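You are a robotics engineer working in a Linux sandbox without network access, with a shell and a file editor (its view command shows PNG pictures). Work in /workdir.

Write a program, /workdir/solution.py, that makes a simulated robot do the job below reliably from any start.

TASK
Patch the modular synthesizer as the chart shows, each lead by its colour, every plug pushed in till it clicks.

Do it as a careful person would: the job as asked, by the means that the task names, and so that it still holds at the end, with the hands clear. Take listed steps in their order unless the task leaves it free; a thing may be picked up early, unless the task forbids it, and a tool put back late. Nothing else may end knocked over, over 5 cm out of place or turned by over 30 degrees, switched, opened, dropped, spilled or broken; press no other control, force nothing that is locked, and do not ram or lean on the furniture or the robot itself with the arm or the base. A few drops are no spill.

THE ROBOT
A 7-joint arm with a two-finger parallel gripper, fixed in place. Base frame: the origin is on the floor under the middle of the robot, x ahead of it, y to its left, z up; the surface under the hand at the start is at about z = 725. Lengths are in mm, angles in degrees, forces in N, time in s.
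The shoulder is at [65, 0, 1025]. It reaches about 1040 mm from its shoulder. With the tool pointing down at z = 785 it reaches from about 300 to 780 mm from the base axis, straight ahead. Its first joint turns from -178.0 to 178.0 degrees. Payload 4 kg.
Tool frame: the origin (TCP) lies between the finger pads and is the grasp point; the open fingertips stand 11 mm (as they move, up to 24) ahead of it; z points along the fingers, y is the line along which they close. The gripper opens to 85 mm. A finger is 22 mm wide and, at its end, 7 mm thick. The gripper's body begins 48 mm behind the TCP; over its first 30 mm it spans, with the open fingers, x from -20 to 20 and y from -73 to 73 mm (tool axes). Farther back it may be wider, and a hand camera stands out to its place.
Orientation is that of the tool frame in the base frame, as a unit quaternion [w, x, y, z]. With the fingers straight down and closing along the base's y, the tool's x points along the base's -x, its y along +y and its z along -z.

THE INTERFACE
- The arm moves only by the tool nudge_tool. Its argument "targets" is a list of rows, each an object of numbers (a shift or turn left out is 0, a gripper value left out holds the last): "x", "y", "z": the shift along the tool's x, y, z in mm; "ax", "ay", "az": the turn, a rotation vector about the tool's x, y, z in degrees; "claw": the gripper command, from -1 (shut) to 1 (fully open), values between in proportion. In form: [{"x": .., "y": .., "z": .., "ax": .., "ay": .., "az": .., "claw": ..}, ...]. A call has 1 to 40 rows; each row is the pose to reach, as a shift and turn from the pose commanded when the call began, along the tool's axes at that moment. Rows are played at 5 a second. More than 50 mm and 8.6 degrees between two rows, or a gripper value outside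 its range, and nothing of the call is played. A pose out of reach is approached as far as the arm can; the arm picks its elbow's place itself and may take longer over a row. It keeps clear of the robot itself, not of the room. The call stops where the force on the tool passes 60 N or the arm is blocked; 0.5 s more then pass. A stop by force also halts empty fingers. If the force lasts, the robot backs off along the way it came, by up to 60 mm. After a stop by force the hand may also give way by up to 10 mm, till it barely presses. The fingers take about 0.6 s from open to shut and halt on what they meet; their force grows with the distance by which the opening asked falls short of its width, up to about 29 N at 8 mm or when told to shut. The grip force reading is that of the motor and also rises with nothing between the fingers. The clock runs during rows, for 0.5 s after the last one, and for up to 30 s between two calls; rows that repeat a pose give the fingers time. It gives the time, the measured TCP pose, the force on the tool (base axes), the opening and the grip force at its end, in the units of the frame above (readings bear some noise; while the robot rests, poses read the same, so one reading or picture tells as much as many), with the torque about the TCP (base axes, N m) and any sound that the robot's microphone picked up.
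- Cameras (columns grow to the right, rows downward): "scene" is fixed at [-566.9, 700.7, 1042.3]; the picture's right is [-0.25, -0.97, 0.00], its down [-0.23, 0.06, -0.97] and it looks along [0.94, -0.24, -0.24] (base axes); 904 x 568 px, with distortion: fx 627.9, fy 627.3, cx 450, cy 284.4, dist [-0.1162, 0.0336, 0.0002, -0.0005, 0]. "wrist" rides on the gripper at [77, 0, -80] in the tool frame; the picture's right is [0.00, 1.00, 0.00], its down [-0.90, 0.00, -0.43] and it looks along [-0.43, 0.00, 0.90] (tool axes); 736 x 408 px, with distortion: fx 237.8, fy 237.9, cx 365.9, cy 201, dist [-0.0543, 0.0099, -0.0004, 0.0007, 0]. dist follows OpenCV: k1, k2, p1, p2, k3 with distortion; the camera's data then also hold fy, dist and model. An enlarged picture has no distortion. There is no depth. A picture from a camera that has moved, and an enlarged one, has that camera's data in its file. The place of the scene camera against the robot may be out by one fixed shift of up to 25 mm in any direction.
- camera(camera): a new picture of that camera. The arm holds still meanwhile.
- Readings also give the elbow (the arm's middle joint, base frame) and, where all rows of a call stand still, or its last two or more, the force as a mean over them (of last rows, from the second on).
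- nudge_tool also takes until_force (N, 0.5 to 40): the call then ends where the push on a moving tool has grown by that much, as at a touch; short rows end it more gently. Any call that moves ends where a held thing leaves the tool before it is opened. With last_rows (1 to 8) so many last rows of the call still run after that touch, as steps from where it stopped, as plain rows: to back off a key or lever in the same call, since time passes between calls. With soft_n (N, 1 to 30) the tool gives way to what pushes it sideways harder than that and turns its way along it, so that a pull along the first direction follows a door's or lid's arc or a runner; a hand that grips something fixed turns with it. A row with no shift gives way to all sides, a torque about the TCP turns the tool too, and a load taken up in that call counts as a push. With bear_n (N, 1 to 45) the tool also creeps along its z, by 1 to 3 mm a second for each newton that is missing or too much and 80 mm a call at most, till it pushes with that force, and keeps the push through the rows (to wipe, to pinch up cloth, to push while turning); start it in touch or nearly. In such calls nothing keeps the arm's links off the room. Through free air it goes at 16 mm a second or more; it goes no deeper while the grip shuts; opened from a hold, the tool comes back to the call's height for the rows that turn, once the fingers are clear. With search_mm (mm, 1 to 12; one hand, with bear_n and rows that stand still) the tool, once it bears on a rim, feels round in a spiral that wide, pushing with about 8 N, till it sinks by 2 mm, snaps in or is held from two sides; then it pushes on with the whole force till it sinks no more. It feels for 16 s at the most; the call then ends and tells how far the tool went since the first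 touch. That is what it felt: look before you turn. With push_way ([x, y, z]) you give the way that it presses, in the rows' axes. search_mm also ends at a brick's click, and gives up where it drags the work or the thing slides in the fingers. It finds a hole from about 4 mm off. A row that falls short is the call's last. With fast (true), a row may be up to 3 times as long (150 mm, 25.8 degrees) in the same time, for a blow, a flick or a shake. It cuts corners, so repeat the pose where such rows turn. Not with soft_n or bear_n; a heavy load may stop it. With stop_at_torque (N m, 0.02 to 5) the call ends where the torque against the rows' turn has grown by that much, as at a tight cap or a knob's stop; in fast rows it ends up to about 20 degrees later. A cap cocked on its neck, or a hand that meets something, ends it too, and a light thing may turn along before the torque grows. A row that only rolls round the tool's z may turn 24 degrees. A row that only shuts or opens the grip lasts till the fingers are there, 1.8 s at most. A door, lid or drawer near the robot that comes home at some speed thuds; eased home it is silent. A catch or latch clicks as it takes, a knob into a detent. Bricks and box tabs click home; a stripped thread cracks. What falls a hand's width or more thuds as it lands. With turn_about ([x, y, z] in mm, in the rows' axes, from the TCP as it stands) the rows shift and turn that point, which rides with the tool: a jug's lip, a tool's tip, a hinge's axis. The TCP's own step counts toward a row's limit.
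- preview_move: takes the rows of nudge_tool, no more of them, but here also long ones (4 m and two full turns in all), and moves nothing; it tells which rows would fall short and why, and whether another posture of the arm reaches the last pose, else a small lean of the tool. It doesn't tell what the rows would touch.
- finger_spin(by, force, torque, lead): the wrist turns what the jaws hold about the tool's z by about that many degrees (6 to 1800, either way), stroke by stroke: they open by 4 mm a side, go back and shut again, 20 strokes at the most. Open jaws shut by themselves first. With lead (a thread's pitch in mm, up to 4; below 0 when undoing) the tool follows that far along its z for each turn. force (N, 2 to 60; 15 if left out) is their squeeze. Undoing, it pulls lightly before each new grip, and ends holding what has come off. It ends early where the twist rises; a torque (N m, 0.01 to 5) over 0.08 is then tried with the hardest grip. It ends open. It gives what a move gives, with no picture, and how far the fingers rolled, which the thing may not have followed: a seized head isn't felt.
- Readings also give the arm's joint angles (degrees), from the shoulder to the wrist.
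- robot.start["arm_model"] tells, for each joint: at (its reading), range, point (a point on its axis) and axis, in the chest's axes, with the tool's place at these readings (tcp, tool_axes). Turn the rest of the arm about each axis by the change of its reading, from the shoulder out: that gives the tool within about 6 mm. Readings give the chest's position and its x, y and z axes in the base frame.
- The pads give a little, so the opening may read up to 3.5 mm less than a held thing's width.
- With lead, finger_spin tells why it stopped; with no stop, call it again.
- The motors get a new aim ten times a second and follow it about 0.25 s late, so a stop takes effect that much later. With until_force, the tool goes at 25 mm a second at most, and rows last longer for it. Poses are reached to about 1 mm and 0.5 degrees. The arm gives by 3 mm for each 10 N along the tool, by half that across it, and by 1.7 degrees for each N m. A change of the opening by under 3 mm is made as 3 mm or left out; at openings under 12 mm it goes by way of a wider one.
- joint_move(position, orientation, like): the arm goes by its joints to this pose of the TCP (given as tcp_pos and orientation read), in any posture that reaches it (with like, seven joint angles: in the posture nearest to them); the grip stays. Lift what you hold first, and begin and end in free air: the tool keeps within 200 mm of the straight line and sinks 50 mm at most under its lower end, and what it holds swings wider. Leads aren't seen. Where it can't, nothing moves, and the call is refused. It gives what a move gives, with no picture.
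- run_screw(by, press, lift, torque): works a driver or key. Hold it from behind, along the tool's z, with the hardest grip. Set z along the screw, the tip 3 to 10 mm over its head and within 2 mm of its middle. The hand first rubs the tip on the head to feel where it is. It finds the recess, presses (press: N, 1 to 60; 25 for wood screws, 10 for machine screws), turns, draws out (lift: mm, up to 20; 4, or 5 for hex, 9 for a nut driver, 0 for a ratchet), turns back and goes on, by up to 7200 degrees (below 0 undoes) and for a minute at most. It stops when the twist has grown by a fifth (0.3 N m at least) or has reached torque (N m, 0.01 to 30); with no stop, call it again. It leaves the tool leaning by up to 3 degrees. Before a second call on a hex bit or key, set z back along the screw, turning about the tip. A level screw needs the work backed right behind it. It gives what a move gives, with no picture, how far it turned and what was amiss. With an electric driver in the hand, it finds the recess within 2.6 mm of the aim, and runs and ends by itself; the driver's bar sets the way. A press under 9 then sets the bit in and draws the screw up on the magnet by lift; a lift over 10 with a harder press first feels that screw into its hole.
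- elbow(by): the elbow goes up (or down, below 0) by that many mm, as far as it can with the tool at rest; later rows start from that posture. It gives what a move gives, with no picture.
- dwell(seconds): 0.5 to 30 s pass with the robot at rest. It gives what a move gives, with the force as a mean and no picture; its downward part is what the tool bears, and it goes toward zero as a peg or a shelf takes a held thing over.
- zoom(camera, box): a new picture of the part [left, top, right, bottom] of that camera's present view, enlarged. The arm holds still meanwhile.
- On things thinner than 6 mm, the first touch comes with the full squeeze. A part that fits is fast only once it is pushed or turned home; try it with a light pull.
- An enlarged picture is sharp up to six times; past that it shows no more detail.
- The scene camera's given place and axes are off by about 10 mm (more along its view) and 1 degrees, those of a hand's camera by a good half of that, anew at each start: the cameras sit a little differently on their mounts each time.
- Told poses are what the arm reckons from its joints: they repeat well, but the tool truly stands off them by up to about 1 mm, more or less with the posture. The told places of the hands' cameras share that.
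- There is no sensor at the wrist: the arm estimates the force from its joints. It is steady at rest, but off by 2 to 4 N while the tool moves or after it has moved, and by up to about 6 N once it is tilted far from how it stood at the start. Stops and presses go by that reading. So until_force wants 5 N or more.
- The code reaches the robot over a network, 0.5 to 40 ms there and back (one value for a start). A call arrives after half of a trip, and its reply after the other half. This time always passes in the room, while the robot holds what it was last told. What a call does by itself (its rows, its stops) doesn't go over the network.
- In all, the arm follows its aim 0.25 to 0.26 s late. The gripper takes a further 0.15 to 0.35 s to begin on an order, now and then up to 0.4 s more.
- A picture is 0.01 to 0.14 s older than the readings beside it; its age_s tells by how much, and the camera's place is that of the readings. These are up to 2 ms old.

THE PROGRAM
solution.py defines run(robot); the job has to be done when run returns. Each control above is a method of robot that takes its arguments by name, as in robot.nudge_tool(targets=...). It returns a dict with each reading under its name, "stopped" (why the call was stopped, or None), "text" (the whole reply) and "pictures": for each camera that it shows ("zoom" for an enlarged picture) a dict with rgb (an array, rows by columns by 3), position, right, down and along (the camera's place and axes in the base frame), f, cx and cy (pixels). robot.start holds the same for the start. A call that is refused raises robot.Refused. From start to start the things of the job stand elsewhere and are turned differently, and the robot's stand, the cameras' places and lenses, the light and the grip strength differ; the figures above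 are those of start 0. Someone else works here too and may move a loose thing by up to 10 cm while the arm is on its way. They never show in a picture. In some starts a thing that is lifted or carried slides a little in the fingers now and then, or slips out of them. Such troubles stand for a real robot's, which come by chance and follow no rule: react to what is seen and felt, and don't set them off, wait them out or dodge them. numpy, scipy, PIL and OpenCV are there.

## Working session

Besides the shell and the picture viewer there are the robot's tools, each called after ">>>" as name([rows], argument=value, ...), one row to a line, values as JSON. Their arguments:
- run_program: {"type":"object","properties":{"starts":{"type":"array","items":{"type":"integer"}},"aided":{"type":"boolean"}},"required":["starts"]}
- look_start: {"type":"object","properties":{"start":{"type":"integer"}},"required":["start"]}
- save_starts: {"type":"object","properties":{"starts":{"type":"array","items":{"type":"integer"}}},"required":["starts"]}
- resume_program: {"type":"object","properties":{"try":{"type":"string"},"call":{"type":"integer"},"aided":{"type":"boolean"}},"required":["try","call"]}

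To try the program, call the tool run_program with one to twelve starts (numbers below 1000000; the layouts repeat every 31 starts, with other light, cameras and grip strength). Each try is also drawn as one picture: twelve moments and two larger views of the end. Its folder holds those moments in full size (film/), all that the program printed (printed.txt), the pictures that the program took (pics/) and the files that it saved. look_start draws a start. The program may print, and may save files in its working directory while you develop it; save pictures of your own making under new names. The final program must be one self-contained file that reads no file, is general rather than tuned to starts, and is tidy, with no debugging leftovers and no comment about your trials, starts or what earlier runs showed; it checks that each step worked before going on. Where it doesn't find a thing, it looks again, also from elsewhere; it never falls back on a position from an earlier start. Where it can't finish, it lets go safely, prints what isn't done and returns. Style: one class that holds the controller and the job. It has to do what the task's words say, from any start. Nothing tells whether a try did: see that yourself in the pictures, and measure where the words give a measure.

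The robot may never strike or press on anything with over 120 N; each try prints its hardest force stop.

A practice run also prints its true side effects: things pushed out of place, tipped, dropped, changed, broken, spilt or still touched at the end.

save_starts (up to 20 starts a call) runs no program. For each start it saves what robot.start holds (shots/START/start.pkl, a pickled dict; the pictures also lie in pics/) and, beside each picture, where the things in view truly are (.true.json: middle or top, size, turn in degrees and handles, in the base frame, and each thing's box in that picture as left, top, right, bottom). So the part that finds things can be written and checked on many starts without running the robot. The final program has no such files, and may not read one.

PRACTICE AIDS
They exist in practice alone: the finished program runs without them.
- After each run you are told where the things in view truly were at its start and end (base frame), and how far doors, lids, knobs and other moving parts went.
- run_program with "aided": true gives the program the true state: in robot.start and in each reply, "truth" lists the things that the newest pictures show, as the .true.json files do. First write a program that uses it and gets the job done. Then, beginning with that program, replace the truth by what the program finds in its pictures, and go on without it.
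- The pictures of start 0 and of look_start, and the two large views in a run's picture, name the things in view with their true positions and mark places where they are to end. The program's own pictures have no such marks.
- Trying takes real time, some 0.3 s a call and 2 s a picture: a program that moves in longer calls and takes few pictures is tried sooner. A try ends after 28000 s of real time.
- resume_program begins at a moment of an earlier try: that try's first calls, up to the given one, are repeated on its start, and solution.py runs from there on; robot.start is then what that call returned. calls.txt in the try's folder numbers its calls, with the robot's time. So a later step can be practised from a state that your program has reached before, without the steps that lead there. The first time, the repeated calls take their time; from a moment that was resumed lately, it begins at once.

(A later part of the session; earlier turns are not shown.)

```bash
cd /workdir; sed -n 1,520p core.py
```

```text
"""Patches a modular synthesizer as its chart shows. Lengths are in mm, forces in N."""
import numpy as np
import cv2
from scipy.optimize import least_squares
from scipy.spatial.transform import Rotation

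UP = np.array([0., 0., 1.])

# The arm: its joints' axes when it stands upright, the elbow's swings that plans allow, and the top of the mast by it.
JOINT_AXES = np.array([(0, 0, 1), (0, 1, 0), (0, 0, -1), (0, 1, 0), (0, 0, -1), (0, 1, 0), (0, 0, -1)], float)
SWIVELS = np.radians(np.arange(-24, 25, 6.))
MAST_TOP = np.array([-35., 152., 1200.])

# The synthesizer. Its axes: u to the right, v to the back, and up (on the panel: out of the panel).
SLOPE = np.radians(20)
PANEL_OVER_TABLE = 56.
TABLE_HEIGHT = 725.
JACKS = {(c, r): np.array([50 * (c - 2.5), 40. * (1 - r), 0.])
         for c in range(6) for r in range(3) if (c, r) != (0, 2)}
KNOBS = np.array([[50 * (c - 2.5), 68., 6.] for c in range(6)])

# Where the panel is measured from: toward u and v for each unit up, the hand's side, and the distance.
SIGHTINGS = ((0, -.3, 1, 260), (.6, -.2, 1, 220), (0, -.7, 1, 220), (0, -.3, -1, 260), (-.6, -.2, -1, 220),
             (0, 0, -1, 300), (.3, -.6, -1, 240), (-.3, -.5, 1, 280))

# The chart draws the same jacks on a board that leans behind the synthesizer.
CHART_SPOTS = np.array([(55. * (c - 2.5), 72 + 43. * (2 - r), 0.) for c, r in JACKS])
CHART_SIZE = 212., 305.

# A plug, measured from the middle of its barrel toward its tip. Rims are (place, radius).
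TIP = 26.
SEATED, DETENT = 14., 7.5
BARREL = np.array([(12, 4.5), (10, 6), (-11, 6), (-12, 5.2)])
PIN = np.array([(TIP, 0.8), (TIP - 2, 1.75)])
SIDE, FRONT, REAR, METAL, POINT, INNER = range(6)
PART_WEIGHTS = np.array([0.7, 1., 1., 1., 1.4, 0.8])
FLANKS = ([(t, 6, SIDE) for t in (-9.5, -6, -2.5, 1, 3.5, 6, 8.5)] + [(t, 1.75, METAL) for t in (17, 19.5, 22)]
          + [(t, 4 + 0.12 * (t + 12), REAR) for t in (-15.5, -18, -20.5)])
CURVES = ((BARREL, (-50, -35, -20, -10, 10, 20, 35, 50), FRONT), (BARREL, (120, 138, -120, -138), REAR),
          (PIN, (-60, -30, 0, 30, 60), POINT))
STEPS = (-11.5, 5.7, (-45, -22, 0, 22, 45)), (-22, 2.8, (-30, 0, 30))
HUES = {'red': (3, 11), 'orange': (24, 10), 'yellow': (47, 13), 'green': (130, 32), 'blue': (219, 20),
        'purple': (268, 27)}

# What it costs to take a plug at these angles from behind: the steeper, the lower the hand leans over the panel.
STEEPNESS = {30: 0, 35: 4, 40: 14, 45: 28}
# Angles of grasps that only serve to lay a plug down anew; below 0 the hand camera is on the cable's side.
FROM_ABOVE = 45, 60, 75, 90, 105, 120, -60, -75, -105
# Openings of the fingers.
OPEN, CAGE, HOLDING = 22., 15.5, 12.
# How far a plug is carried from the jack that holds its twin, and how high no plugged cable can hang on the hand.
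TETHER, CLEAR_HEIGHT = 300., 265.
# The robot's time after which no new attempt is begun.
TIME_LIMIT = 4500.


def unit(v):
    v = np.asarray(v, float)
    return v / np.maximum(np.linalg.norm(v, axis=-1, keepdims=True), 1e-9)


def norm(v):
    return np.linalg.norm(v, axis=-1)


def between(a, b):
    return np.degrees(np.arccos(np.clip(np.sum(unit(a) * unit(b), -1), -1, 1)))


def turn(vector):
    return Rotation.from_rotvec(vector).as_matrix()


def rotvec(matrix):
    return Rotation.from_matrix(matrix).as_rotvec()


def about_z(angle):
    c, s, o = np.cos(angle), np.sin(angle), np.zeros_like(angle)
    return np.stack([c, -s, o, s, c, o, o, o, o + 1], -1).reshape(np.shape(angle) + (3, 3))


def about_y(angle):
    c, s, o = np.cos(angle), np.sin(angle), np.zeros_like(angle)
    return np.stack([c, o, s, o, o + 1, o, -s, o, c], -1).reshape(np.shape(angle) + (3, 3))


def frame(z, x):
    """Axes with this z, and x as near as can be to the given one."""
    z, x = np.broadcast_arrays(unit(z), x)
    x = unit(x - z * np.sum(x * z, -1, keepdims=True))
    return np.stack([x, np.cross(z, x), z], -1)


def level_axes(yaw):
    back = np.array([np.cos(yaw), np.sin(yaw), 0.])
    return np.column_stack([np.cross(back, UP), back, UP])


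def panel_axes(yaw):
    return level_axes(yaw) @ turn([SLOPE, 0, 0])


def project(view, points):
    v = (points - view['eye']) @ view['axes']
    depth = np.maximum(v[..., 2], 1)
    x, y = v[..., 0] / depth, v[..., 1] / depth
    if 'dist' in view:
        k1, k2, p1, p2, k3 = view['dist']
        r = np.minimum(x * x + y * y, 6)
        s = 1 + r * (k1 + r * (k2 + r * k3))
        x, y = (x * s + 2 * p1 * x * y + p2 * (r + 2 * x * x),
                y * s + p1 * (r + 2 * y * y) + 2 * p2 * x * y)
    return np.stack([view['cx'] + view['f'] * x, view['cy'] + view.get('fy', view['f']) * y], -1)


def rays(view, pixels):
    """The lines of sight through pixels, each as long as a unit of depth."""
    matrix = np.array([[view['f'], 0, view['cx']], [0, view.get('fy', view['f']), view['cy']], [0, 0, 1.]])
    flat = cv2.undistortPoints(np.array(pixels, float).reshape(-1, 1, 2), matrix,
                               np.array(view.get('dist', np.zeros(5)), float))[:, 0]
    return np.column_stack([flat, np.ones(len(flat))]) @ view['axes'].T


def sample(image, view, points, outside=0.):
    uv = project(view, points).astype(np.float32)
    shape = uv.shape[:-1]
    count = int(np.prod(shape))
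    width = min(count, 1024)
    flat = np.resize(uv.reshape(-1, 2), (-(-count // width), width, 2))
    values = cv2.remap(image, flat, None, cv2.INTER_LINEAR, borderValue=(outside,) * 4)
    return values.reshape((-1,) + image.shape[2:])[:count].reshape(shape + image.shape[2:])


def sheet(origin, a, b, along_a, along_b):
    return origin + along_a[None, :, None] * a + along_b[:, None, None] * b


def disc(size):
    return cv2.getStructuringElement(cv2.MORPH_ELLIPSE, (size, size))


def summit(values, k):
    """Where the values, which are highest at index k, have their top."""
    a, b, c = values[k - 1:k + 2]
    return k + np.clip(0.5 * (a - c) / (a - 2 * b + c - 1e-9), -1, 1)


def fingertip(opening):
    """How far the fingertips stand ahead of the TCP."""
    return 24 - 57 * (1 - np.sqrt(1 - ((opening / 2 - 6.2) / 57) ** 2))


def hand_boxes(opening):
    """The hand as boxes in the tool's axes: [box, low or high corner, axis]."""
    h, t = opening / 2, fingertip(opening)
    paired = [((-11, h, t - 38), (11, h + 7, t)), ((-8, h + 7, t - 45), (8, h + 14, t - 16))]
    return np.array(paired + [((a[0], -b[1], a[2]), (b[0], -a[1], b[2])) for a, b in paired] + [
        ((-20, -h - 33, t - 65), (20, h + 33, t - 42)), ((-20, -h - 48, t - 80), (20, h + 48, t - 65)),
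        ((-20, -70, -100), (20, 70, t - 80)), ((-36, -40, -160), (36, 40, -92)), ((-36, -36, -335), (36, 36, -160)),
        ((20, -15, -110), (94, 15, -79)), ((-53, -18, -115), (-29, 18, -80)), ((32, -48, -157), (75, 48, -135))], float)


def hand_points(opening):
    """Points along the edges of the hand's boxes."""
    points = []
    for low, high in hand_boxes(opening):
        step = 12 + 0.2 * max(-high[2], 0)
        ticks = [np.linspace(a, b, 1 + int(np.ceil((b - a) / step))) for a, b in zip(low, high)]
        grid = np.stack(np.meshgrid(*ticks), -1).reshape(-1, 3)
        points.append(grid[(np.isclose(grid, low) | np.isclose(grid, high)).sum(1) >= 2])
    return np.vstack(points)


def box_distance(offsets):
    """Distance from a convex solid, given the distances from its faces along the last axis."""
    return norm(np.maximum(offsets, 0)) + np.minimum(offsets.max(-1), 0)


class Patcher:
    def __init__(self, robot):
        self.robot = robot
        self.reading = robot.start
        self.aim = self.pose()
        self.opening = robot.start['opening']
        model = robot.start['arm_model']
        points = np.array(model['point']) @ np.array(robot.start['chest axes']) + robot.start['chest position']
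        self.joint_range = np.array(model['range'])
        self.shoulder = np.r_[points[0, :2], points[1, 2]]
        self.links = norm(np.diff([points[1], points[3], points[5], self.aim[0]], axis=0))
        self.flange = np.eye(3)
        self.flange = self.tool_axes(np.array(model['at'])).T @ self.aim[1]
        self.mount_error = np.zeros(6)
        wrist = self.make_view(robot.start['pictures']['wrist'])
        self.lens = {k: wrist[k] for k in ('f', 'fy', 'cx', 'cy', 'dist') if k in wrist}
        self.size = np.array(wrist['rgb'].shape[1::-1], float)
        p, r = self.aim
        self.told_mount = r.T @ (wrist['eye'] - p), r.T @ wrist['axes']
        self.origin = self.yaw = self.face = None
        self.chart = np.array([0., 150., 0., np.radians(63)])
        self.patch = {}
        self.plugged = {}
        self.unclicked, self.pushed_again = set(), []
        self.loose = {}
        self.overview = self.tether = None
        self.tried, self.misses = [], 0
        self.trail, self.snags, self.slack = [], 0, TETHER
        self.clicked = self.popped = self.shaken = self.among_cables = False

    def note(self, *words):  #dev
        pass  #dev

    def show(self, name, view, plugs=(), marks=(), dots=()):  #dev
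        pass  #dev

    # ---- The arm

    def ask(self, control, **arguments):
        """Calls a control of the robot, and notes a plug's click or its popping out."""
        reply = getattr(self.robot, control)(**arguments)
        heard = str(reply.get('heard'))
        if heard != 'None': self.note('HEARD', heard)
        self.clicked |= 'snap' in heard or 'click' in heard
        self.popped |= 'pop' in heard
        return reply

    def command(self, control, **arguments):
        """Calls a control that moves the robot, and keeps its readings."""
        self.reading = self.ask(control, **arguments)
        if self.reading['stopped']:
            self.aim = self.pose()

    def pose(self):
        w, x, y, z = self.reading['orientation']
        return np.array(self.reading['tcp_pos'], float), Rotation.from_quat([x, y, z, w]).as_matrix()

    def joints(self):
        return np.array(self.reading['joint angles'], float)

    def force(self):
        return np.array(self.reading['wrist_force'], float)

    def tool_axes(self, q):
        q = np.radians(q)
        return (about_z(q[..., 0]) @ about_y(q[..., 1]) @ about_z(-q[..., 2]) @ about_y(q[..., 3])
                @ about_z(-q[..., 4]) @ about_y(q[..., 5]) @ about_z(-q[..., 6]) @ self.flange)

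    def skeleton(self, q):
        """A point on each joint's axis and then the TCP; the joints' axes; and the tool's axes."""
        points, axes, r = [self.shoulder], [], np.eye(3)
        for angle, axis, length in zip(np.radians(q), JOINT_AXES, np.insert(self.links, (0, 0, 1, 2), 0)):
            axes.append(r @ axis)
            r = r @ cv2.Rodrigues(angle * axis)[0]
            points.append(points[-1] + length * r[:, 2])
        return np.array(points), np.array(axes), r @ self.flange

    def arm_room(self, elbow, wrist, tcp):
        """How clear the forearm and the hand are of the wall, the mast and the arm's own foot."""
        def from_post(point, top):
            return np.hypot(norm((point - top)[..., :2]), np.maximum(point[..., 2] - top[2], 0))

        rooms = [self.wall_distance(elbow) - 80, self.wall_distance(wrist) - 57,
                 from_post((wrist + 2 * tcp) / 3, self.shoulder) - 130]
        rooms += [from_post(point, MAST_TOP) - 85 for point in ((elbow + 2 * wrist) / 3, wrist, (wrist + tcp) / 2, tcp)]
        return np.min(np.broadcast_arrays(*rooms), 0)

    def droop(self, points):
        """How far the elbow of a skeleton stands under the highest place it could swing to."""
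        line, out = unit(points[5] - points[0]), points[3] - points[0]
        out = out - line * (out @ line)
        return norm(out) * norm(line[:2]) - out[2]

    def postures(self, p, r):
        """For each pose, the joint angles of the postures that reach it, and how cramped each of them is."""
        a, b, c = self.links
        reach = (p - c * r[..., 2] - self.shoulder)[:, None]
        span, line = norm(reach), unit(reach)
        bend = np.arccos(np.clip((span ** 2 - a * a - b * b) / (2 * a * b), -1, 1))
        lift = np.arctan2(b * np.sin(bend), a + b * np.cos(bend))[..., None]
        high = unit(UP - line * line[..., 2:])
        out = np.cos(SWIVELS)[:, None] * high + np.sin(SWIVELS)[:, None] * np.cross(line, high)
        upper, hinge = np.cos(lift) * line + np.sin(lift) * out, np.cross(out, line)
        q1, q2 = np.arctan2(upper[..., 1], upper[..., 0]), np.arccos(np.clip(upper[..., 2], -1, 1))
        behind = np.cos(q1 - np.arctan2(line[..., 1], line[..., 0])) < -0.3
        q1, q2 = np.where(behind, q1 - np.pi * np.sign(q1), q1), np.where(behind, -q2, q2)
        axes = about_z(q1) @ about_y(q2)
        q3 = np.arctan2(np.sum(hinge * axes[..., 0], -1), np.sum(hinge * axes[..., 1], -1))
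        q4 = bend + 0 * q3
        rest = np.swapaxes(axes @ about_z(-q3) @ about_y(q4), -1, -2) @ (r @ self.flange.T)[:, None]
        q = np.degrees(np.concatenate([np.stack([
            q1, q2, q3, q4, -np.arctan2(side * rest[..., 1, 2], side * rest[..., 0, 2]),
            side * np.arccos(np.clip(rest[..., 2, 2], -1, 1)),
            -np.arctan2(side * rest[..., 2, 1], -side * rest[..., 2, 0])], -1) for side in (1, -1)], 1))
        room = (np.minimum(q - self.joint_range[:, 0], self.joint_range[:, 1] - q) * [1, 2, 1, 3, .6, 2, .7]).min(-1)
        clear = self.arm_room(self.shoulder + a * upper, self.shoulder + reach, p[:, None])
        room = np.minimum(room, np.tile(clear, 2) / 2)
        return q, np.where(room < 3, np.inf, np.maximum(30 - room, 0) + 0.05 * np.abs(q[..., [4, 6]]).sum(-1)
                           + 0.5 * np.abs(np.degrees(np.tile(SWIVELS, 2))))

    def posture(self, p, r, near):
        """For each pose, the best posture to go to from the joint angles near, and its cost."""
        q, cost = self.postures(p, r)
        cost = cost + 0.08 * norm((q - near) * [1, 1, 1, 1, 1, 1, 0.7])
        best = cost.argmin(1)
        return q[np.arange(len(q)), best], cost.min(1)

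    @staticmethod
    def rows(start, poses, step=40., swing=8.):
        """Poses along straight lines from start through the given ones."""
        out = []
        p0, r0 = start
        for p, r in poses:
            w = rotvec(r0.T @ r)
            n = int(np.ceil(max(1, norm(p - p0) / step, np.degrees(norm(w)) / swing) - 1e-6))
            out += [(p0 + (p - p0) * i / n, r0 @ turn(w * i / n)) for i in range(1, n + 1)]
            p0, r0 = p, r
        return out

    def rehearse(self, q, rows):
        """Plays rows on a model of the arm, which takes the shortest steps of its joints.

        Gives the last joint angles and the number of rows before the elbow wants raising; None if the arm can't follow.
        """
        pause = len(rows)
        points, axes, tool = self.skeleton(q)
        least = min(self.arm_room(*points[3::2]) - 5, 0)
        limits = np.minimum(self.joint_range[:, 0] + 2, q - 1), np.maximum(self.joint_range[:, 1] - 2, q + 1)
        limits[0][1] = min(-25, q[1] - 1)
        for k, (p, r) in enumerate(rows):
            raising = self.droop(points) > 50
            pause = min(pause, max(k, 4)) if raising else pause
            for step in range(30):
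                jacobian = np.vstack([np.cross(axes, points[7] - points[:7]).T, 300 * axes.T])
                error = np.r_[p - points[7], 300 * rotvec(r @ tool.T)]
                change = jacobian.T @ np.linalg.solve(jacobian @ jacobian.T + 25 * np.eye(6), error)
                if raising and step > 1 and self.droop(points) > 14:
                    free = np.linalg.svd(jacobian)[2][-1]
                    change += 0.12 * free * np.sign(free[1] * np.cross(axes[1], points[3] - points[0])[2])
                elif norm(error) < 3 or step > 3 + 26 * raising:
                    break
                q = q + np.degrees(change) * min(1, 0.3 / np.abs(change).max())
                points, axes, tool = self.skeleton(q)
            if norm(error) > 8 or np.any(q < limits[0]) or np.any(q > limits[1]) or self.arm_room(*points[3::2]) < least:
                return None
        return q, pause

    def can_follow(self, q, start, path):
        """The joint angles at the end of a path, or None if there is no path or the arm can't follow it."""
        rehearsal = path and self.rehearse(q, self.rows(start, path))
        return rehearsal[0] if rehearsal else None

    def relative(self, poses):
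        """The poses as rows for the robot. Their turns run on steadily, also past half a turn."""
        (p0, r0), rows, swing = self.aim, [], np.zeros(3)
        for p, r in poses:
            w = rotvec(r0.T @ r)
            swing = min(w, w - 2 * np.pi * unit(w), key=lambda v: norm(v - swing))
            rows.append(dict(zip(('x', 'y', 'z', 'ax', 'ay', 'az'), map(float, np.r_[r0.T @ (p - p0), np.degrees(swing)]))))
        return rows

    def in_reach(self, poses):
        try:
            text = self.ask('preview_move', targets=self.relative(poses[::-1 - len(poses) // 40][::-1]))['text']
        except self.robot.Refused as refusal:
            self.note('preview refused', refusal)
            return False
        if 'fall short' in text: self.note('   preview', len(poses), text[:200])
        return 'fall short' not in text

    def move(self, *poses, step=40., swing=8., settle=0, **options):
        """Goes through the poses; tells whether the arm got to the last without being stopped."""
        path = self.rows(self.aim, poses, step, swing) + [poses[-1]] * settle
        for i in range(0, len(path), 21):
            part = path[i:i + 21]
            targets, self.aim = self.relative(part), part[-1]
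            self.command('nudge_tool', targets=targets, **options)
            if self.reading['stopped'] or self.off(self.aim) > 30:
                self.note('   move ended', str(self.reading['stopped'])[:90], self.off(self.aim), self.force(), self.joints())
                self.aim = self.pose()
                return False
        return True

    def glide(self, *poses, step=40.):
        """Goes through the poses: among plugged cables slowly, and not past a place where the hand is held back twice."""
        if not (self.among_cables and self.plugged):
            through = self.move(*poses, step=step, settle=1)
            self.shaken |= not through
            return through
        rows, k, stops = [self.aim] + self.rows(self.aim, poses, 10, 7.5), 0, []
        while not self.move(*rows[k + 1:], settle=1, until_force=8):
            stop = self.pose()
            snagged = len(stops) > 4 or any(self.off(before) < 18 for before in stops)
            stops.append(stop)
            k = max(k + int(np.argmin([self.off(row) for row in rows[k:]])) - 2, 0)
            self.note('HELD BACK', snagged, self.table_place(stop[0]), k, len(rows), self.reading['opening'], str(self.reading['stopped'])[:60])
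            self.move(rows[k], step=10, settle=1, until_force=14)
            if snagged:
                self.show('snag', self.picture())
                self.show('scene', None)
                self.trail += rows[:k + 1]
                self.snags, self.shaken = self.snags + 1, True
                if self.tether is not None and norm(stop[0] - self.tether) > norm(rows[k][0] - self.tether) + 5:
                    self.slack = min(self.slack, norm(rows[k][0] - self.tether))
                return False
        self.trail += rows
        return True

    def retrace(self):
        """Goes back the way that the hand came among the cables."""
        back, self.snags = self.trail[::-1], 0
        if back and (self.travel(back) or self.glide(back[-1])):
            self.trail = []

    def travel(self, path, step=40., swing=8., **options):
        """Follows a path, each leg checked beforehand, and raises the elbow between the legs."""
        rows = self.rows(self.aim, path, step, swing)
        while rows:
            self.raise_elbow()
            rehearsal = self.snags < 3 and self.rehearse(self.joints(), rows)
            if not rehearsal:
                self.note('   rehearsal failed', len(rows), self.snags)
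                return False
            count = rehearsal[1] if rehearsal[1] < len(rows) - 2 else len(rows)
            leg, rows = rows[:count], rows[count:]
            if not (self.in_reach(leg) and (self.move(*leg, settle=1, **options) if options else self.glide(*leg))):
                return False
        self.aim = self.pose()
        return True

    def shift(self, by):
        return self.glide((self.aim[0] + by, self.aim[1]), step=18)

    def off(self, pose):
        p, r = self.pose()
        return norm(p - pose[0]) + 150 * norm(rotvec(r.T @ pose[1]))

    def fingers(self, opening):
        self.opening = max(opening, HOLDING)
        self.command('nudge_tool', targets=[{'claw': float(np.clip(opening / 42.5 - 1, -1, 1))}])
        return self.reading['opening']

    def raise_elbow(self):
        """Swings the elbow back to the top, if it has drifted to one side."""
        if self.droop(self.skeleton(self.joints())[0]) > 35:
            before, t = self.joints(), self.reading['t']  #dev
            try:
                self.command('elbow', by=300.)
            except self.robot.Refused:
                pass
            self.note('elbow', before, self.joints(), self.reading['t'] - t, self.off(self.aim))

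    def jump(self, p, r, q):
        """Goes to a pose by the joints, which also unwinds the arm."""
        x, y, z, w = Rotation.from_matrix(r).as_quat()
        try:
            self.command('joint_move', position=[float(v) for v in p], like=[float(v) for v in q],
                         orientation=[float(v) for v in (w, x, y, z)])
        except self.robot.Refused as refusal:
            self.note('jump refused', refusal)
            return False
        arrived = self.off((p, r)) < 15
        self.aim = (p, r) if arrived else self.pose()
        return arrived

    # ---- What stands in the hand's way

    def on_panel(self, local):
        return self.origin + np.asarray(local, float) @ panel_axes(self.yaw).T

    def on_table(self, local):
        return self.origin - UP * PANEL_OVER_TABLE + np.asarray(local, float) @ level_axes(self.yaw).T

    def table_place(self, points):
        return (points - self.origin + UP * PANEL_OVER_TABLE) @ level_axes(self.yaw)

    def normal(self):
        return panel_axes(self.yaw)[:, 2]

    def support(self, points):
        """Distance from the table and the synthesizer's case."""
        u, v, w = np.moveaxis(self.table_place(points), -1, 0)
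        over = (points - self.origin) @ self.normal()
        case = box_distance(np.stack([np.abs(u) - 162, np.maximum(-59 - v, v - 100), over], -1))
        cheeks = box_distance(np.stack([np.abs(np.abs(u) - 155) - 7, np.maximum(-65 - v, v - 100), over - 4], -1))
        return np.minimum.reduce([w, case, cheeks])

    def chart_frame(self, chart):
        """The middle of the chart's foot and its axes, for its shift along u and v, its turn and its slope."""
        return self.on_table([chart[0], chart[1], 0]), level_axes(self.yaw + chart[2]) @ turn([chart[3], 0, 0])

    def chart_distance(self, points):
        foot, axes = self.chart_frame(self.chart)
        across, along, ahead = np.moveaxis((points - foot) @ axes, -1, 0)
        return box_distance(np.stack([np.abs(across) - CHART_SIZE[0], along - CHART_SIZE[1], ahead - 3], -1))

    def wall_distance(self, points):
        """Distance from where the wall at the bench's right end may be."""
        u, v, _ = np.moveaxis(self.table_place(points), -1, 0)
        return 548 - u - 0.12 * np.abs(v)

    def clearance(self, points):
        """Distance from all that is hard: the supports, the knobs, the chart, and the ends of the bench."""
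        u, v, w = np.moveaxis(self.table_place(points), -1, 0)
        across, along, over = np.moveaxis((points - self.origin) @ panel_axes(self.yaw), -1, 0)
        column = np.clip(np.round(across / 50 + 2.5), 0, 5) * 50 - 125
        knobs = box_distance(np.stack([np.hypot(across - column, along - KNOBS[0, 1]) - 10, over - 15], -1))
        return np.minimum.reduce([self.support(points), knobs, self.chart_distance(points), self.wall_distance(points),
                                  np.maximum(u + 430, w - 70)])

    def room(self, p, r, opening):
        """For each pose, how clear of hard things the hand is; parts far from the fingertips want a margin."""
        points = hand_points(opening)
        margin = np.clip(0.05 * (norm(points - [0, 0, 24]) - 30), 0, 12)
        room = (self.clearance(p[:, None] + points @ np.swapaxes(r, 1, 2)) - margin).min(1)
        if self.plugged:
            plugs = self.on_panel([JACKS[j] + [0, 0, h] for j in self.plugged for h in (10, 20, 28)])
            room = np.minimum(room, self.gaps(p, r, opening, plugs).min(1) - 7)
        return room

    @staticmethod
```

```bash
cd /workdir; sed -n 520,1010p core.py
```

```text
    @staticmethod
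    def gaps(p, r, opening, points):
        """Distances of points from the hand: [pose, point]."""
        local = ((points - p[:, None]) @ r).astype(np.float32)
        gaps = np.full(local.shape[:2], np.inf, np.float32)
        for low, high in hand_boxes(opening).astype(np.float32):
            gaps = np.minimum(gaps, box_distance(np.maximum(low - local, local - high)))
        return gaps

    def brushing(self, p, r, opening):
        """For each pose, a cost for pushing into the cables that rise from the plugs on the panel."""
        if not self.plugged:
            return np.zeros(len(p))
        heights = np.array([42., 56, 70, 85, 100])
        points = self.on_panel([JACKS[j] + [0, 0, h] for j in self.plugged for h in heights])
        weights = np.tile((42 / heights) ** 2, len(self.plugged))
        return np.clip(8 - self.gaps(p, r, opening, points), 0, 25) @ weights

    def over_cables(self, p, r, opening):
        """For each pose, how far the hand reaches down into the space where the plugged cables arch."""
        if not self.plugged:
            return np.zeros(len(p))
        u, v, w = np.moveaxis(self.table_place(p[:, None] + hand_points(opening) @ np.swapaxes(r, 1, 2)), -1, 0)
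        depth = np.minimum.reduce([210 - np.abs(u), v + 150, 150 - v, 170 - w])
        return np.maximum(depth, 0).max(1)

    # ---- Ways through the air

    def route(self, start, near, goal, posture, opening):
        """Poses that lead up from start, across and down to goal, turning as the joints would; None if none do."""
        (p0, r0), (p1, r1) = start, goal
        count = int(np.clip(max(np.abs(posture - near).max() / 22, norm(p1 - p0) / 70), 1, 8)) + 1
        t = np.linspace(0, 1, count + 1)
        r = self.tool_axes(near + t[:, None] * (posture - near))
        r = r @ turn((1 - t[:, None]) * rotvec(r[0].T @ r0) + t[:, None] * rotvec(r[-1].T @ r1))
        least = min(self.room(np.array([p0, p1]), np.array([r0, r1]), opening).min() - 1, 20)
        low, high = sorted((p0[2], p1[2]))
        levels = [low] + list(np.arange(low + 60, high - 20, 60)) + [high + rise for rise in (0, 50, 100, 160, 230)]
        inward = np.sin(np.pi * t)[:, None] * unit((self.shoulder - (p0 + p1) / 2) * [1, 1, 0])
        best, lowest = None, np.inf
        for detour, level in ((detour, level) for detour in (0, 90, -90) for level in levels):
            if detour and best:
                break
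            p = p0 + t[:, None] * (p1 - p0) + detour * inward
            p[:, 2] = np.maximum(p[:, 2], level)
            all_p, all_r = np.vstack([p, (p0 + p[0]) / 2, (p1 + p[-1]) / 2]), np.concatenate([r, [r0, r1]])
            if np.isinf(self.postures(p[1:], r[1:])[1].min(1)).any() or self.room(all_p, all_r, opening).min() < least:
                continue
            cost = self.over_cables(p, r, opening).mean() * norm(p1 - p0) / 100 + 0.05 * level
            if self.tether is not None:
                cost += 3 * max(norm(p - self.tether).max() - self.slack, 0)
            if cost < lowest:
                best, lowest = list(zip(p, r)) + [goal], cost
        return best and [pose for pose, before in zip(best, [start] + best)
                         if norm(pose[0] - before[0]) + norm(rotvec(before[1].T @ pose[1])) > 1e-3] or None

    def go_to_best(self, p, r, cost, tries=10):
        """Goes to the cheapest of these poses that the arm can get to."""
        self.withdraw()
        for unwound in (False, True):
            self.raise_elbow()
            q, travel = self.posture(p, r, self.joints())
            total = cost + travel + np.where(self.room(p, r, self.opening) > 15, 0, np.inf)
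            for _ in range(tries):
                k = total.argmin()
                if np.isinf(total[k]):
                    break
                if self.off((p[k], r[k])) < 6:
                    return True
                path = self.route(self.aim, self.joints(), (p[k], r[k]), q[k], self.opening)
                if path and self.travel(path):
                    self.note('went', q[k], self.joints(), self.reading['t'])
                    return True
                total = total + 40 * (norm(q - q[k]) < 45)
                total[k] = np.inf
            if unwound or not self.unwind():
                break
        return False

    def ways_out(self):
        """Lists of paths up to over the cables: backward, to each of four sides, and backward after a roll either way."""
        p, r = self.aim
        top = max(self.on_table([0, 0, CLEAR_HEIGHT])[2], p[2] + 10)
        x, y, inward = unit(np.array([r[:, 0], r[:, 1], self.shoulder - p]) * [1, 1, 0])
        backward = 0.2 * UP - r[:, 2], UP - r[:, 2], UP, UP + inward, UP + 3 * inward

        def path(way, roll=0.):
            way, rolled = unit(way + UP * max(0.2 - way[2], 0)), r @ about_z(np.radians(roll))
            bend = p + way * min(220, (top - p[2]) / way[2])
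            return [(p, rolled)] * bool(roll) + [(bend, rolled)] + [(np.r_[bend[:2], top], rolled)] * int(top > bend[2] + 1)

        return ([[path(way) for way in backward]] + [[path(side + 0.55 * UP)] for side in (y, -y, -x, x)]
                + [[path(way, roll) for way in backward] for roll in (80, -80)])

    def withdraw(self):
        """Opens the fingers and draws the hand up from among the cables; if one of them holds it, by another way."""
        if not self.among_cables:
            return
        if abs(self.reading['opening'] - OPEN) > 3:
            self.fingers(OPEN)
        self.shift(30 * unit(0.3 * UP - self.aim[1][:, 2]))
        for paths in self.ways_out():
            for path in paths:
                self.trail, self.snags = [], 0
                p, r = (np.array(part) for part in zip(self.aim, *self.rows(self.aim, path)))
                room = self.room(p, r, OPEN)
                if room.min() > min(room[0] - 1, 5) and self.travel(path):
                    self.among_cables = False
                    return
                snagged = self.snags
                self.retrace()
                if snagged:
                    break
        self.note('NO WAY OUT')
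        self.among_cables, self.shaken, self.snags = False, True, 0
        p, r = self.aim
        self.move((p + UP * max(CLEAR_HEIGHT - self.table_place(p)[2], 0), r), step=10, until_force=25)

    def unwind(self):
        """Brings the empty hand high up and the arm into an easy posture."""
        self.note('UNWIND', self.joints())
        self.shift(UP * np.clip(330 - self.table_place(self.aim[0])[2], 0, 250))
        heading = unit((self.origin - self.shoulder) * [1, 1, 0])
        for side in (1, -1):
            p = self.shoulder * [1, 1, 0] + 430 * heading + UP * (self.on_table([0, 0, 400])[2])
            r = frame(-UP, side * np.cross(UP, heading))
            q, cost = self.postures(p[None], r[None])
            if self.jump(p, r, q[0, (cost[0] + np.abs(q[0, :, 4])).argmin()]):
                return True
        return False

    # ---- The cameras

    def make_view(self, picture, on_hand=True):
        view = {k: picture[k] for k in ('rgb', 'f', 'fy', 'cx', 'cy', 'dist') if k in picture}
        u, _, vt = np.linalg.svd(np.column_stack([picture['right'], picture['down'], picture['along']]))
        view.update(told=(np.array(picture['position'], float), u @ vt), pose=self.pose(), opening=self.opening)
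        return self.corrected(view, self.mount_error * on_hand)

    @staticmethod
    def corrected(view, error):
        eye, axes = view['told']
        return dict(view, eye=eye + axes @ error[:3], axes=axes @ turn(error[3:]))

    def camera_at(self, p, r):
        told = p + r @ self.told_mount[0], r @ self.told_mount[1]
        return self.corrected(dict(self.lens, told=told), self.mount_error)

    def picture(self):
        return self.make_view(self.ask('camera', camera='wrist')['pictures']['wrist'])

    def close_up(self, point, half_width):
        camera = self.camera_at(*self.pose())
        depth = max((point - camera['eye']) @ camera['axes'][:, 2], 30)
        half = self.size / 2 * np.clip(camera['f'] * half_width / depth / (self.size[0] / 2), 1 / 6, 0.9)
        middle = np.clip(project(camera, point), half, self.size - half)
        box = [int(round(v)) for v in np.r_[middle - half, middle + half]]
        return self.make_view(self.ask('zoom', camera='wrist', box=box)['pictures']['zoom'])

    def look_at(self, target, distance, liking=None, tilts=(0, 18, 34), above=14.):
        """Brings the hand camera to where it sees target, clear of the fingers.

        liking gives a cost for the directions from the target to the camera and for the tool's axes.
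        """
        tilt, around, roll = np.radians([(t, a, s) for t in tilts for a in range(0, 360, 45 if t else 360)
                                         for s in range(0, 360, 30)]).T
        towards = np.column_stack([np.sin(tilt) * np.cos(around), np.sin(tilt) * np.sin(around), np.cos(tilt)])
        towards = towards @ level_axes(self.yaw).T
        sight = frame(-towards, np.column_stack([np.cos(roll), np.sin(roll), 0 * roll]) @ level_axes(self.yaw).T)
        r = sight @ turn([-np.radians(above), 0, 0]) @ self.told_mount[1].T
        p = target + distance * towards - r @ self.told_mount[0]
        blocked = self.clearance(target + towards[:, None] * np.linspace(25, 200, 8)[:, None]).min(1) < 5
        cost = (0.2 * np.degrees(tilt) + 100 * blocked + 0.5 * self.over_cables(p, r, self.opening)
                + (liking(towards, r) if liking else 0))
        return self.go_to_best(p, r, cost)

    # ---- Finding the synthesizer

    def search_panel(self, view, heights):
        """The score, middle and heading with which the pattern of jacks and knobs best fits a picture."""
        grey = view['rgb'].astype(np.float32).mean(2)
        ground = cv2.morphologyEx(grey, cv2.MORPH_CLOSE, disc(17))
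        dark = np.minimum(cv2.GaussianBlur((ground - grey) / (ground + 10), (0, 0), 1.3), 0.35)
        dull = (1 - cv2.GaussianBlur(grey, (0, 0), 1.3) / (ground + 1)
                + np.clip(0.5 - ground / np.percentile(grey, 98), 0, 1)).astype(np.float32)
        marks = np.vstack([list(JACKS.values()), KNOBS])
        blank = np.array([(50 * (c - 2), v, 0) for c in range(5) for v in (-40, 0, 40, 68)]
                         + [(-125, -40, 0)] * 3 + [(u, v, 0) for u in (-143, 143) for v in (0, 40)], float)
        points = np.vstack([marks, blank])
        kinds = [(round(z, 1), i < len(marks)) for i, z in enumerate((points @ panel_axes(0).T)[:, 2])]
        cell, rim = 3., 60
        xs, ys = np.arange(-300, 1000, cell), np.arange(-950, 950, cell)
        best = (-1,)
        for height in heights:
            planes = {}
            for z, marked in set(kinds):
                grid = sheet(UP * (height + z), np.eye(3)[0], np.eye(3)[1], xs, ys)
                planes[z, marked] = (sample(dark, view, grid) / len(marks) if marked
                                     else -sample(dull, view, grid, 0.1) / len(blank))
            for yaw in np.radians(np.arange(-90, 91, 2.)):
                shifts = np.round((points @ panel_axes(yaw).T)[:, :2] / cell).astype(int)
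                score = np.zeros((len(ys) - 2 * rim, len(xs) - 2 * rim), np.float32)
                for (i, j), kind in zip(shifts, kinds):
                    score += planes[kind][rim + j:len(ys) - rim + j, rim + i:len(xs) - rim + i]
                j, i = np.unravel_index(score.argmax(), score.shape)
                if score[j, i] > best[0]:
                    best = score[j, i], np.array([xs[i + rim], ys[j + rim], height]), yaw
        return best

    def find_rings(self, view, reach, jacks=JACKS, least=0.6):
        """Where the printed rings round the jacks lie in the picture: {jack: (column, row)}."""
        cell = 0.25
        ticks = np.arange(-8, 8.01, cell)
        radius = np.hypot(*np.meshgrid(ticks, ticks))
        pattern = cv2.GaussianBlur(((radius < 4.3) | (radius > 6.5)).astype(np.float32), (0, 0), 1.2)
        mask = ((radius > 4.7) & (radius < 7.9)).astype(np.float32)
        grey = np.log(view['rgb'].astype(np.float32).mean(2) + 12)
        ticks = np.arange(-8 - reach, 8.01 + reach, cell)
        u, v, _ = panel_axes(self.yaw).T
        found = {}
        for jack in jacks:
            middle = self.on_panel(JACKS[jack])
            patch = sample(grey, view, sheet(middle, u, v, ticks, ticks), -1)
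            if np.mean(patch < 0) > 0.3:
                continue
            match = np.nan_to_num(cv2.matchTemplate(patch, pattern, cv2.TM_CCOEFF_NORMED, mask=mask), posinf=0)
            j, i = np.unravel_index(match.argmax(), match.shape)
            if match[j, i] < least or not (0 < i < len(match) - 1 and 0 < j < len(match) - 1):
                continue
            du, dv = np.array([summit(match[j], i), summit(match[:, i], j)]) * cell - reach
            found[jack] = du * u + dv * v
        typical = np.median(list(found.values()), 0) if found else 0
        return {jack: project(view, self.on_panel(JACKS[jack]) + offset)
                for jack, offset in found.items() if norm(offset - typical) < 9}

    def fit_panel(self, sightings):
        """Fits the panel's place and the hand camera's mount to the rings seen from several poses."""
        def residuals(x):
            out = [(x[2:3] - TABLE_HEIGHT - PANEL_OVER_TABLE) / 2, x[4:7] / [6, 6, 12], x[7:10] / 0.012]
            for k, (view, rings) in enumerate(sightings):
                slack = x[10 + 6 * k:16 + 6 * k]
                points = x[:3] + np.array([JACKS[j] for j in rings]) @ panel_axes(x[3]).T
                seen = project(self.corrected(view, x[4:10] + slack), points)
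                out += [(seen - np.array(list(rings.values()))).ravel() / 0.3, slack[:3] / 0.5, slack[3:] / 0.002]
            return np.concatenate(out)

        x = np.r_[self.origin, self.yaw, self.mount_error, np.zeros(6 * len(sightings))]
        scale = np.r_[1, 1, 1, 0.005, [1, 1, 1, 0.005, 0.005, 0.005] * (len(sightings) + 1)]
        x = least_squares(residuals, x, x_scale=scale).x
        fit = least_squares(residuals, x, x_scale=scale, loss='soft_l1', f_scale=2)
        self.origin, self.yaw, self.mount_error = fit.x[:3], fit.x[3], fit.x[4:10]
        self.note('panel', len(sightings[-1][1]), np.median(np.abs(fit.fun)), self.origin, np.degrees(self.yaw), self.mount_error[:3], self.joints())
        return np.median(np.abs(fit.fun))

    def calibrate(self):
        """Measures the panel's place and the hand camera's mount: from several sides, with the hand turned both ways."""
        sightings, hands, error = [], [], np.inf
        axes = level_axes(self.yaw)
        first = np.sign(self.aim[1][:, 0] @ axes[:, 0])
        for count, (u, v, side, distance) in enumerate(SIGHTINGS, 1):
            self.look_at(self.origin, distance, lambda t, r: between(t, axes @ [u * first, v, 1])
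                         + 0.7 * between(r[..., 0], axes @ [side * first, 0.1, 0]))
            view = self.close_up(self.origin, 170)
            rings = self.find_rings(view, 19)
            if len(rings) >= 5:
                sightings.append((view, rings))
                hands.append(self.aim[1][:, 0])
                error = self.fit_panel(sightings)
            enough = count >= 5 and len(sightings) >= 4 and between(hands[0], hands).max() > 100 and error < 1
            if enough or (count >= 3 and not sightings):
                break
        if len(sightings) < 4 or error >= 1:
            return False
        self.learn_face([self.corrected(view, self.mount_error) for view, _ in sightings])
        return True

    def find_synthesizer(self):
        """Seeks the panel in the scene camera's picture or, failing that, from high above; then measures it."""
        height = TABLE_HEIGHT + PANEL_OVER_TABLE
        view = self.make_view(self.ask('camera', camera='scene')['pictures']['scene'], False)
        for distance in (300, 420, 360):
            _, self.origin, self.yaw = self.search_panel(view, height + np.arange(-30, 31, 10.))
            self.origin[2], self.mount_error = height, np.zeros(6)
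            self.look_at(self.origin, distance)
            _, self.origin, self.yaw = self.search_panel(self.picture(), height + np.arange(-10, 21, 10.))
            if self.calibrate():
                return True
            self.unwind()
            view = self.picture()
        return False

    def relief(self, view):
        """The fine light and dark of a picture at the panel's scale; 0 on the fingers and on coloured things."""
        scale, rgb = view['f'] / norm(self.origin - view['eye']), self.balanced(view['rgb'])
        grey = np.log(rgb.mean(2) + 0.05)
        detail = cv2.GaussianBlur(grey, (0, 0), 0.7 * scale) - cv2.GaussianBlur(grey, (0, 0), 4 * scale)
        plain = np.uint8(np.ptp(rgb, axis=2) < 0.3 * rgb.max(2) + 0.04) * self.hand_mask(view)
        return np.clip(detail, -0.25, 0.25) * cv2.erode(plain, disc(int(3 * scale) | 1))

    def flat_panel(self, image, view, swing=0., margin=0):
        """An image as it lies on the panel, turned by swing, and round it: a pixel to the mm."""
        u, v, _ = panel_axes(self.yaw + swing).T
        return sample(image, view, sheet(self.origin, u, v, np.arange(-164. - margin, 165 + margin),
                                         np.arange(-62. - margin, 99 + margin)))

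    def view_panel(self):
        across = level_axes(self.yaw)[:, 0]
        self.look_at(self.origin, 330, lambda t, r: between(t, self.normal()) + 30 * np.abs(r[..., 0] @ across), above=20.)
        return self.close_up(self.on_panel([0, 15, 0]), 290)

    def learn_face(self, views):
        """Keeps how the panel's face looks, so that it can be found again when plugs hide its jacks."""
        flats = np.array([self.flat_panel(self.relief(view), view) for view in views + [self.view_panel()]])
        self.face = (flats.sum(0) / np.maximum((flats != 0).sum(0), 1)).astype(np.float32)

    def match_face(self, view):
        """Moves the panel's place to where a picture shows its face; gives how well it fits there."""
        image = self.relief(view)
        for margin, reach, step in ((110, 30, 1.5), (16, 3, 0.5), (110, 0.5, 0.5), (4, 0.6, 0.2)):
            fits = []
            for swing in np.radians(np.arange(-reach, reach + 0.1, step)):
                match = cv2.matchTemplate(self.flat_panel(image, view, swing, margin), self.face, cv2.TM_CCORR)
                fits.append((match[1:-1, 1:-1].max() / np.sum(self.face ** 2), swing, match))
            best, swing, match = max(fits, key=lambda fit: fit[0])
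            j, i = np.add(np.unravel_index(match[1:-1, 1:-1].argmax(), np.subtract(match.shape, 2)), 1)
            self.yaw += swing
            seen = self.on_panel([summit(match[j], i) - margin, summit(match[:, i], j) - margin, 0]) - view['eye']
            self.origin = view['eye'] + seen * (self.origin - view['eye'])[2] / seen[2]
        return best

    def follow_panel(self):
        """Looks whether the synthesizer has shifted, and if so places it anew."""
        origin, yaw, foot = self.origin, self.yaw, self.chart_frame(self.chart)[0]
        view = self.view_panel()
        match = self.match_face(view)
        self.note('FOLLOW', match, (self.origin - origin) @ level_axes(yaw), np.degrees(self.yaw - yaw))
        self.show('follow', view)
        if match < 0.15 or norm(self.origin - origin) + 130 * abs(self.yaw - yaw) < 1.5:
            self.origin, self.yaw = origin, yaw
        self.chart = np.r_[self.table_place(foot)[:2], self.chart[2] + yaw - self.yaw, self.chart[3]]
        self.shaken = False

    # ---- Reading the chart

    def chart_spots(self, view):
        """Where the chart's drawn jacks lie in the picture, or None."""
        foot, axes = self.chart_frame(self.chart)
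        grid = sheet(foot, axes[:, 0], axes[:, 1], np.arange(-340., 340), np.arange(10., 260))
        flat = cv2.GaussianBlur(np.log(sample(view['rgb'], view, grid).astype(np.float32) + 10), (0, 0), 0.6)
        edges = ((cv2.Sobel(flat, -1, 1, 0) + 1j * cv2.Sobel(flat, -1, 0, 1)) ** 2).sum(2)
        edges = cv2.GaussianBlur(np.dstack([edges.real, edges.imag]).astype(np.float32), (0, 0), 0.8)
        edges /= norm(edges)[..., None] + 0.1
        x, y = np.meshgrid(np.arange(-10, 11), np.arange(-10, 11))
        ring = np.exp(-((np.hypot(x, y) - 7.2) / 1.8) ** 2 + 2j * np.arctan2(y, x))
        round_ = cv2.filter2D(edges[..., 0], -1, ring.real) + cv2.filter2D(edges[..., 1], -1, ring.imag)
        j, i = np.nonzero((round_ == cv2.dilate(round_, disc(21))) & (round_ > 0.25 * np.abs(ring).sum()))
        order = np.argsort(-round_[j, i])[:30]
        found, places = (i + 1j * j)[order], grid[j, i][order]
        spots = CHART_SPOTS[:, 0] + 1j * CHART_SPOTS[:, 1]
        guesses = [a + (b - a) / 110 * (spots - spot) for a in found for b in found for spot in spots
                   if abs((b - a) / 110 - 1) < 0.3]
        if not guesses:
            return None
        misses = np.abs(np.array(guesses)[..., None] - found)
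        misses = misses[np.minimum(misses.min(2), 14).sum(1).argmin()]
        seen, matched = project(view, places[misses.argmin(1)]), misses.min(1) < 14

        def drawn(chart):
            foot, axes = self.chart_frame(chart)
            return project(view, foot + CHART_SPOTS @ axes.T)

        chart = least_squares(lambda chart: (drawn(chart) - seen)[matched].ravel(), self.chart,
                              x_scale=[1, 1, 0.005, 0.005], loss='soft_l1').x
        spots = drawn(chart)
        apart = norm(spots[:, None] - project(view, places)).min(1) / norm(spots[0] - spots[1])
        self.note('chart', chart[:2], np.degrees(chart[2:]), np.sort(apart)[-4:])
        if apart.max() > 0.12:
            return None
        self.chart = chart
        return spots

    def chart_leads(self, view):
        """{colour: its two jacks} as the chart shows in this picture, or None if it can't be made out."""
        if self.chart_spots(view) is None:
            return None
        foot, axes = self.chart_frame(self.chart)
        circle = np.array([(np.cos(a), np.sin(a), 0) for a in np.arange(12) * np.pi / 6])
        leads = {}
        for jack, spot in zip(JACKS, CHART_SPOTS):
            middle, inner, paper = (sample(view['rgb'], view, foot + (spot + radius * circle) @ axes.T) + 1.
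                                    for radius in (1, 3, 13))
            rgb = np.median(np.vstack([middle, inner]), 0) / np.median(paper, 0)
            hue, saturation, _ = cv2.cvtColor(np.float32([[rgb]]), cv2.COLOR_RGB2HSV)[0, 0]
            if saturation > 0.3:
                colour = min(HUES, key=lambda c: abs((hue - HUES[c][0] + 180) % 360 - 180))
                leads.setdefault(colour, []).append(jack)
            elif middle.mean() > 0.97 * np.median(paper, 0).mean():
                leads.setdefault('white', []).append(jack)
        self.note('chart leads', leads)
        return leads if leads and all(len(jacks) == 2 for jacks in leads.values()) else None

    def read_chart(self):
        """Reads the chart from several places, till two readings agree."""
        readings = []
        for u, v, distance in ((0, -.7, 370), (-.3, -.6, 400), (.3, -.6, 400), (0, -.4, 340), (0, -1, 300), (0, -.3, 430)):
            foot, axes = self.chart_frame(self.chart)
            middle = foot + axes @ CHART_SPOTS.mean(0)
            towards = level_axes(self.yaw) @ [u, v, 1]
            self.look_at(middle, distance, lambda t, r: between(t, towards), tilts=(18, 34, 45), above=17)
            view = self.close_up(middle, 330)
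            self.show('chart', view)
            leads = self.chart_leads(view)
            if leads and leads in readings:
                self.patch = leads
                return True
            readings.append(leads)
        self.patch = max(filter(None, readings), key=len, default={})
        return bool(self.patch)

    # ---- Plugs in pictures

    @staticmethod
    def balanced(rgb):
        """The picture without its colour cast."""
        some = rgb[::6, ::6].reshape(-1, 3) + 1.
        some = some[(some.mean(1) > 50) & (some.max(1) < 252)]
        chroma, white = some / some.mean(1, keepdims=True), np.array([1.05, 1, 0.95])
        for tolerance in (0.25, 0.12, 0.06):
            grey = np.abs(chroma / white - 1).max(1, initial=0) < tolerance
            if grey.sum() > 50:
                white = np.median(chroma[grey], 0)
        return cv2.GaussianBlur((rgb / white / 255).astype(np.float32), (0, 0), 0.6)

    def tint(self, view, colour):
        """How much each pixel looks like a lead of this colour, from 0 to 1."""
        if 'hsv' not in view:
            rgb = self.balanced(view['rgb'])
            view['hsv'], view['light'] = cv2.cvtColor(rgb, cv2.COLOR_RGB2HSV), np.log(rgb.mean(2) + 0.05)
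        if colour not in view:
            hue, saturation, value = np.moveaxis(view['hsv'], 2, 0)
            if colour == 'white':
                distance = max(self.table_place(view['eye'])[2], 100)
                shrink = min(1, distance / view['f'] / 0.8)
                small = cv2.resize(view['light'], None, fx=shrink, fy=shrink, interpolation=cv2.INTER_AREA)
                size = int(34 * view['f'] * shrink / distance) | 1
                ground = cv2.medianBlur(np.uint8(np.clip(small * 75 + 230, 0, 255)), size) / 75 - 230 / 75
                ground = np.maximum(ground, cv2.morphologyEx(small, cv2.MORPH_OPEN, disc(size // 2 | 1)))
                rise = view['light'] - cv2.resize(ground, view['light'].shape[::-1])
                like = np.clip((rise - 0.04) / 0.1, 0, 1) * np.clip((0.24 - saturation) / 0.08, 0, 1)
            else:
                middle, width = HUES[colour]
                apart = np.abs((hue - middle + 180) % 360 - 180)
                chroma = saturation * value
                like = (np.clip((saturation - 0.17) / 0.2, 0, 1) * np.clip((1.15 - apart / width) / 0.3, 0, 1)
                        * np.clip((chroma - 0.025) / 0.03, 0, 1))
                like = np.minimum(like, np.clip(2 * chroma / (cv2.dilate(chroma * like, disc(7)) + 1e-3) - 0.5, 0, 1))
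            view[colour] = like.astype(np.float32)
        return view[colour]

    @staticmethod
    def outline(middles, ways, eye):
        """Points on the edges of plugs seen from eye, their outward normals, and the part that each lies on."""
        ray = unit(middles - eye)
        side = unit(np.cross(ways, ray))
        ahead, across = np.cross(ray, side), np.cross(ways, side)
        cos, sin = np.sum(ways * ray, 1)[:, None], np.sum(ways * ahead, 1)[:, None]
        t, r, part = np.array([(t, s * r, part) for t, r, part in FLANKS for s in (1, -1)]).T
        points = [t[:, None] * ways[:, None] + r[:, None] * side[:, None]]
        normals, parts = [np.sign(r)[:, None] * side[:, None]], [part]
        for rims, angles, part in CURVES:
            a, b = np.cos(np.radians(angles)), np.sin(np.radians(angles))
            flat = np.maximum(np.hypot(b, a * cos), 1e-6)
            outermost = np.argmax((a * sin)[..., None] * rims[:, 0] + flat[..., None] * rims[:, 1], -1)
            t, r = np.moveaxis(rims[outermost], -1, 0)
            points.append(t[..., None] * ways[:, None] + (r * b / flat)[..., None] * side[:, None]
                          + (r * a * np.sum(across * ahead, 1)[:, None] / flat)[..., None] * across[:, None])
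            normals.append(a[:, None] * ahead[:, None] + b[:, None] * side[:, None])
            parts.append(np.full(len(angles), part))
        for t, r, angles in STEPS:
            a, b = np.cos(np.radians(angles))[:, None], np.sin(np.radians(angles))[:, None]
            points.append(t * ways[:, None] + r * (b * side[:, None] + a * across[:, None]))
            normals.append(unit(a * ahead[:, None] + b * (cos * side)[:, None]))
            parts.append(np.full(len(angles), INNER))
        return middles[:, None] + np.concatenate(points, 1), np.concatenate(normals, 1), np.concatenate(parts)

    def edge_match(self, view, middles, ways, gap):
        """For each point of the plugs' outlines, how clear an edge runs along there, up to 1."""
        if ('edges', gap) not in view:
            width = max(0.8, 0.6 * gap * view['f'] / norm(middles.mean(0) - view['eye']))
            rgb = cv2.GaussianBlur(view['rgb'].astype(np.float32), (0, 0), width)
            slope = (cv2.Sobel(rgb, -1, 1, 0) + 1j * cv2.Sobel(rgb, -1, 0, 1)) * 0.3 * width
```

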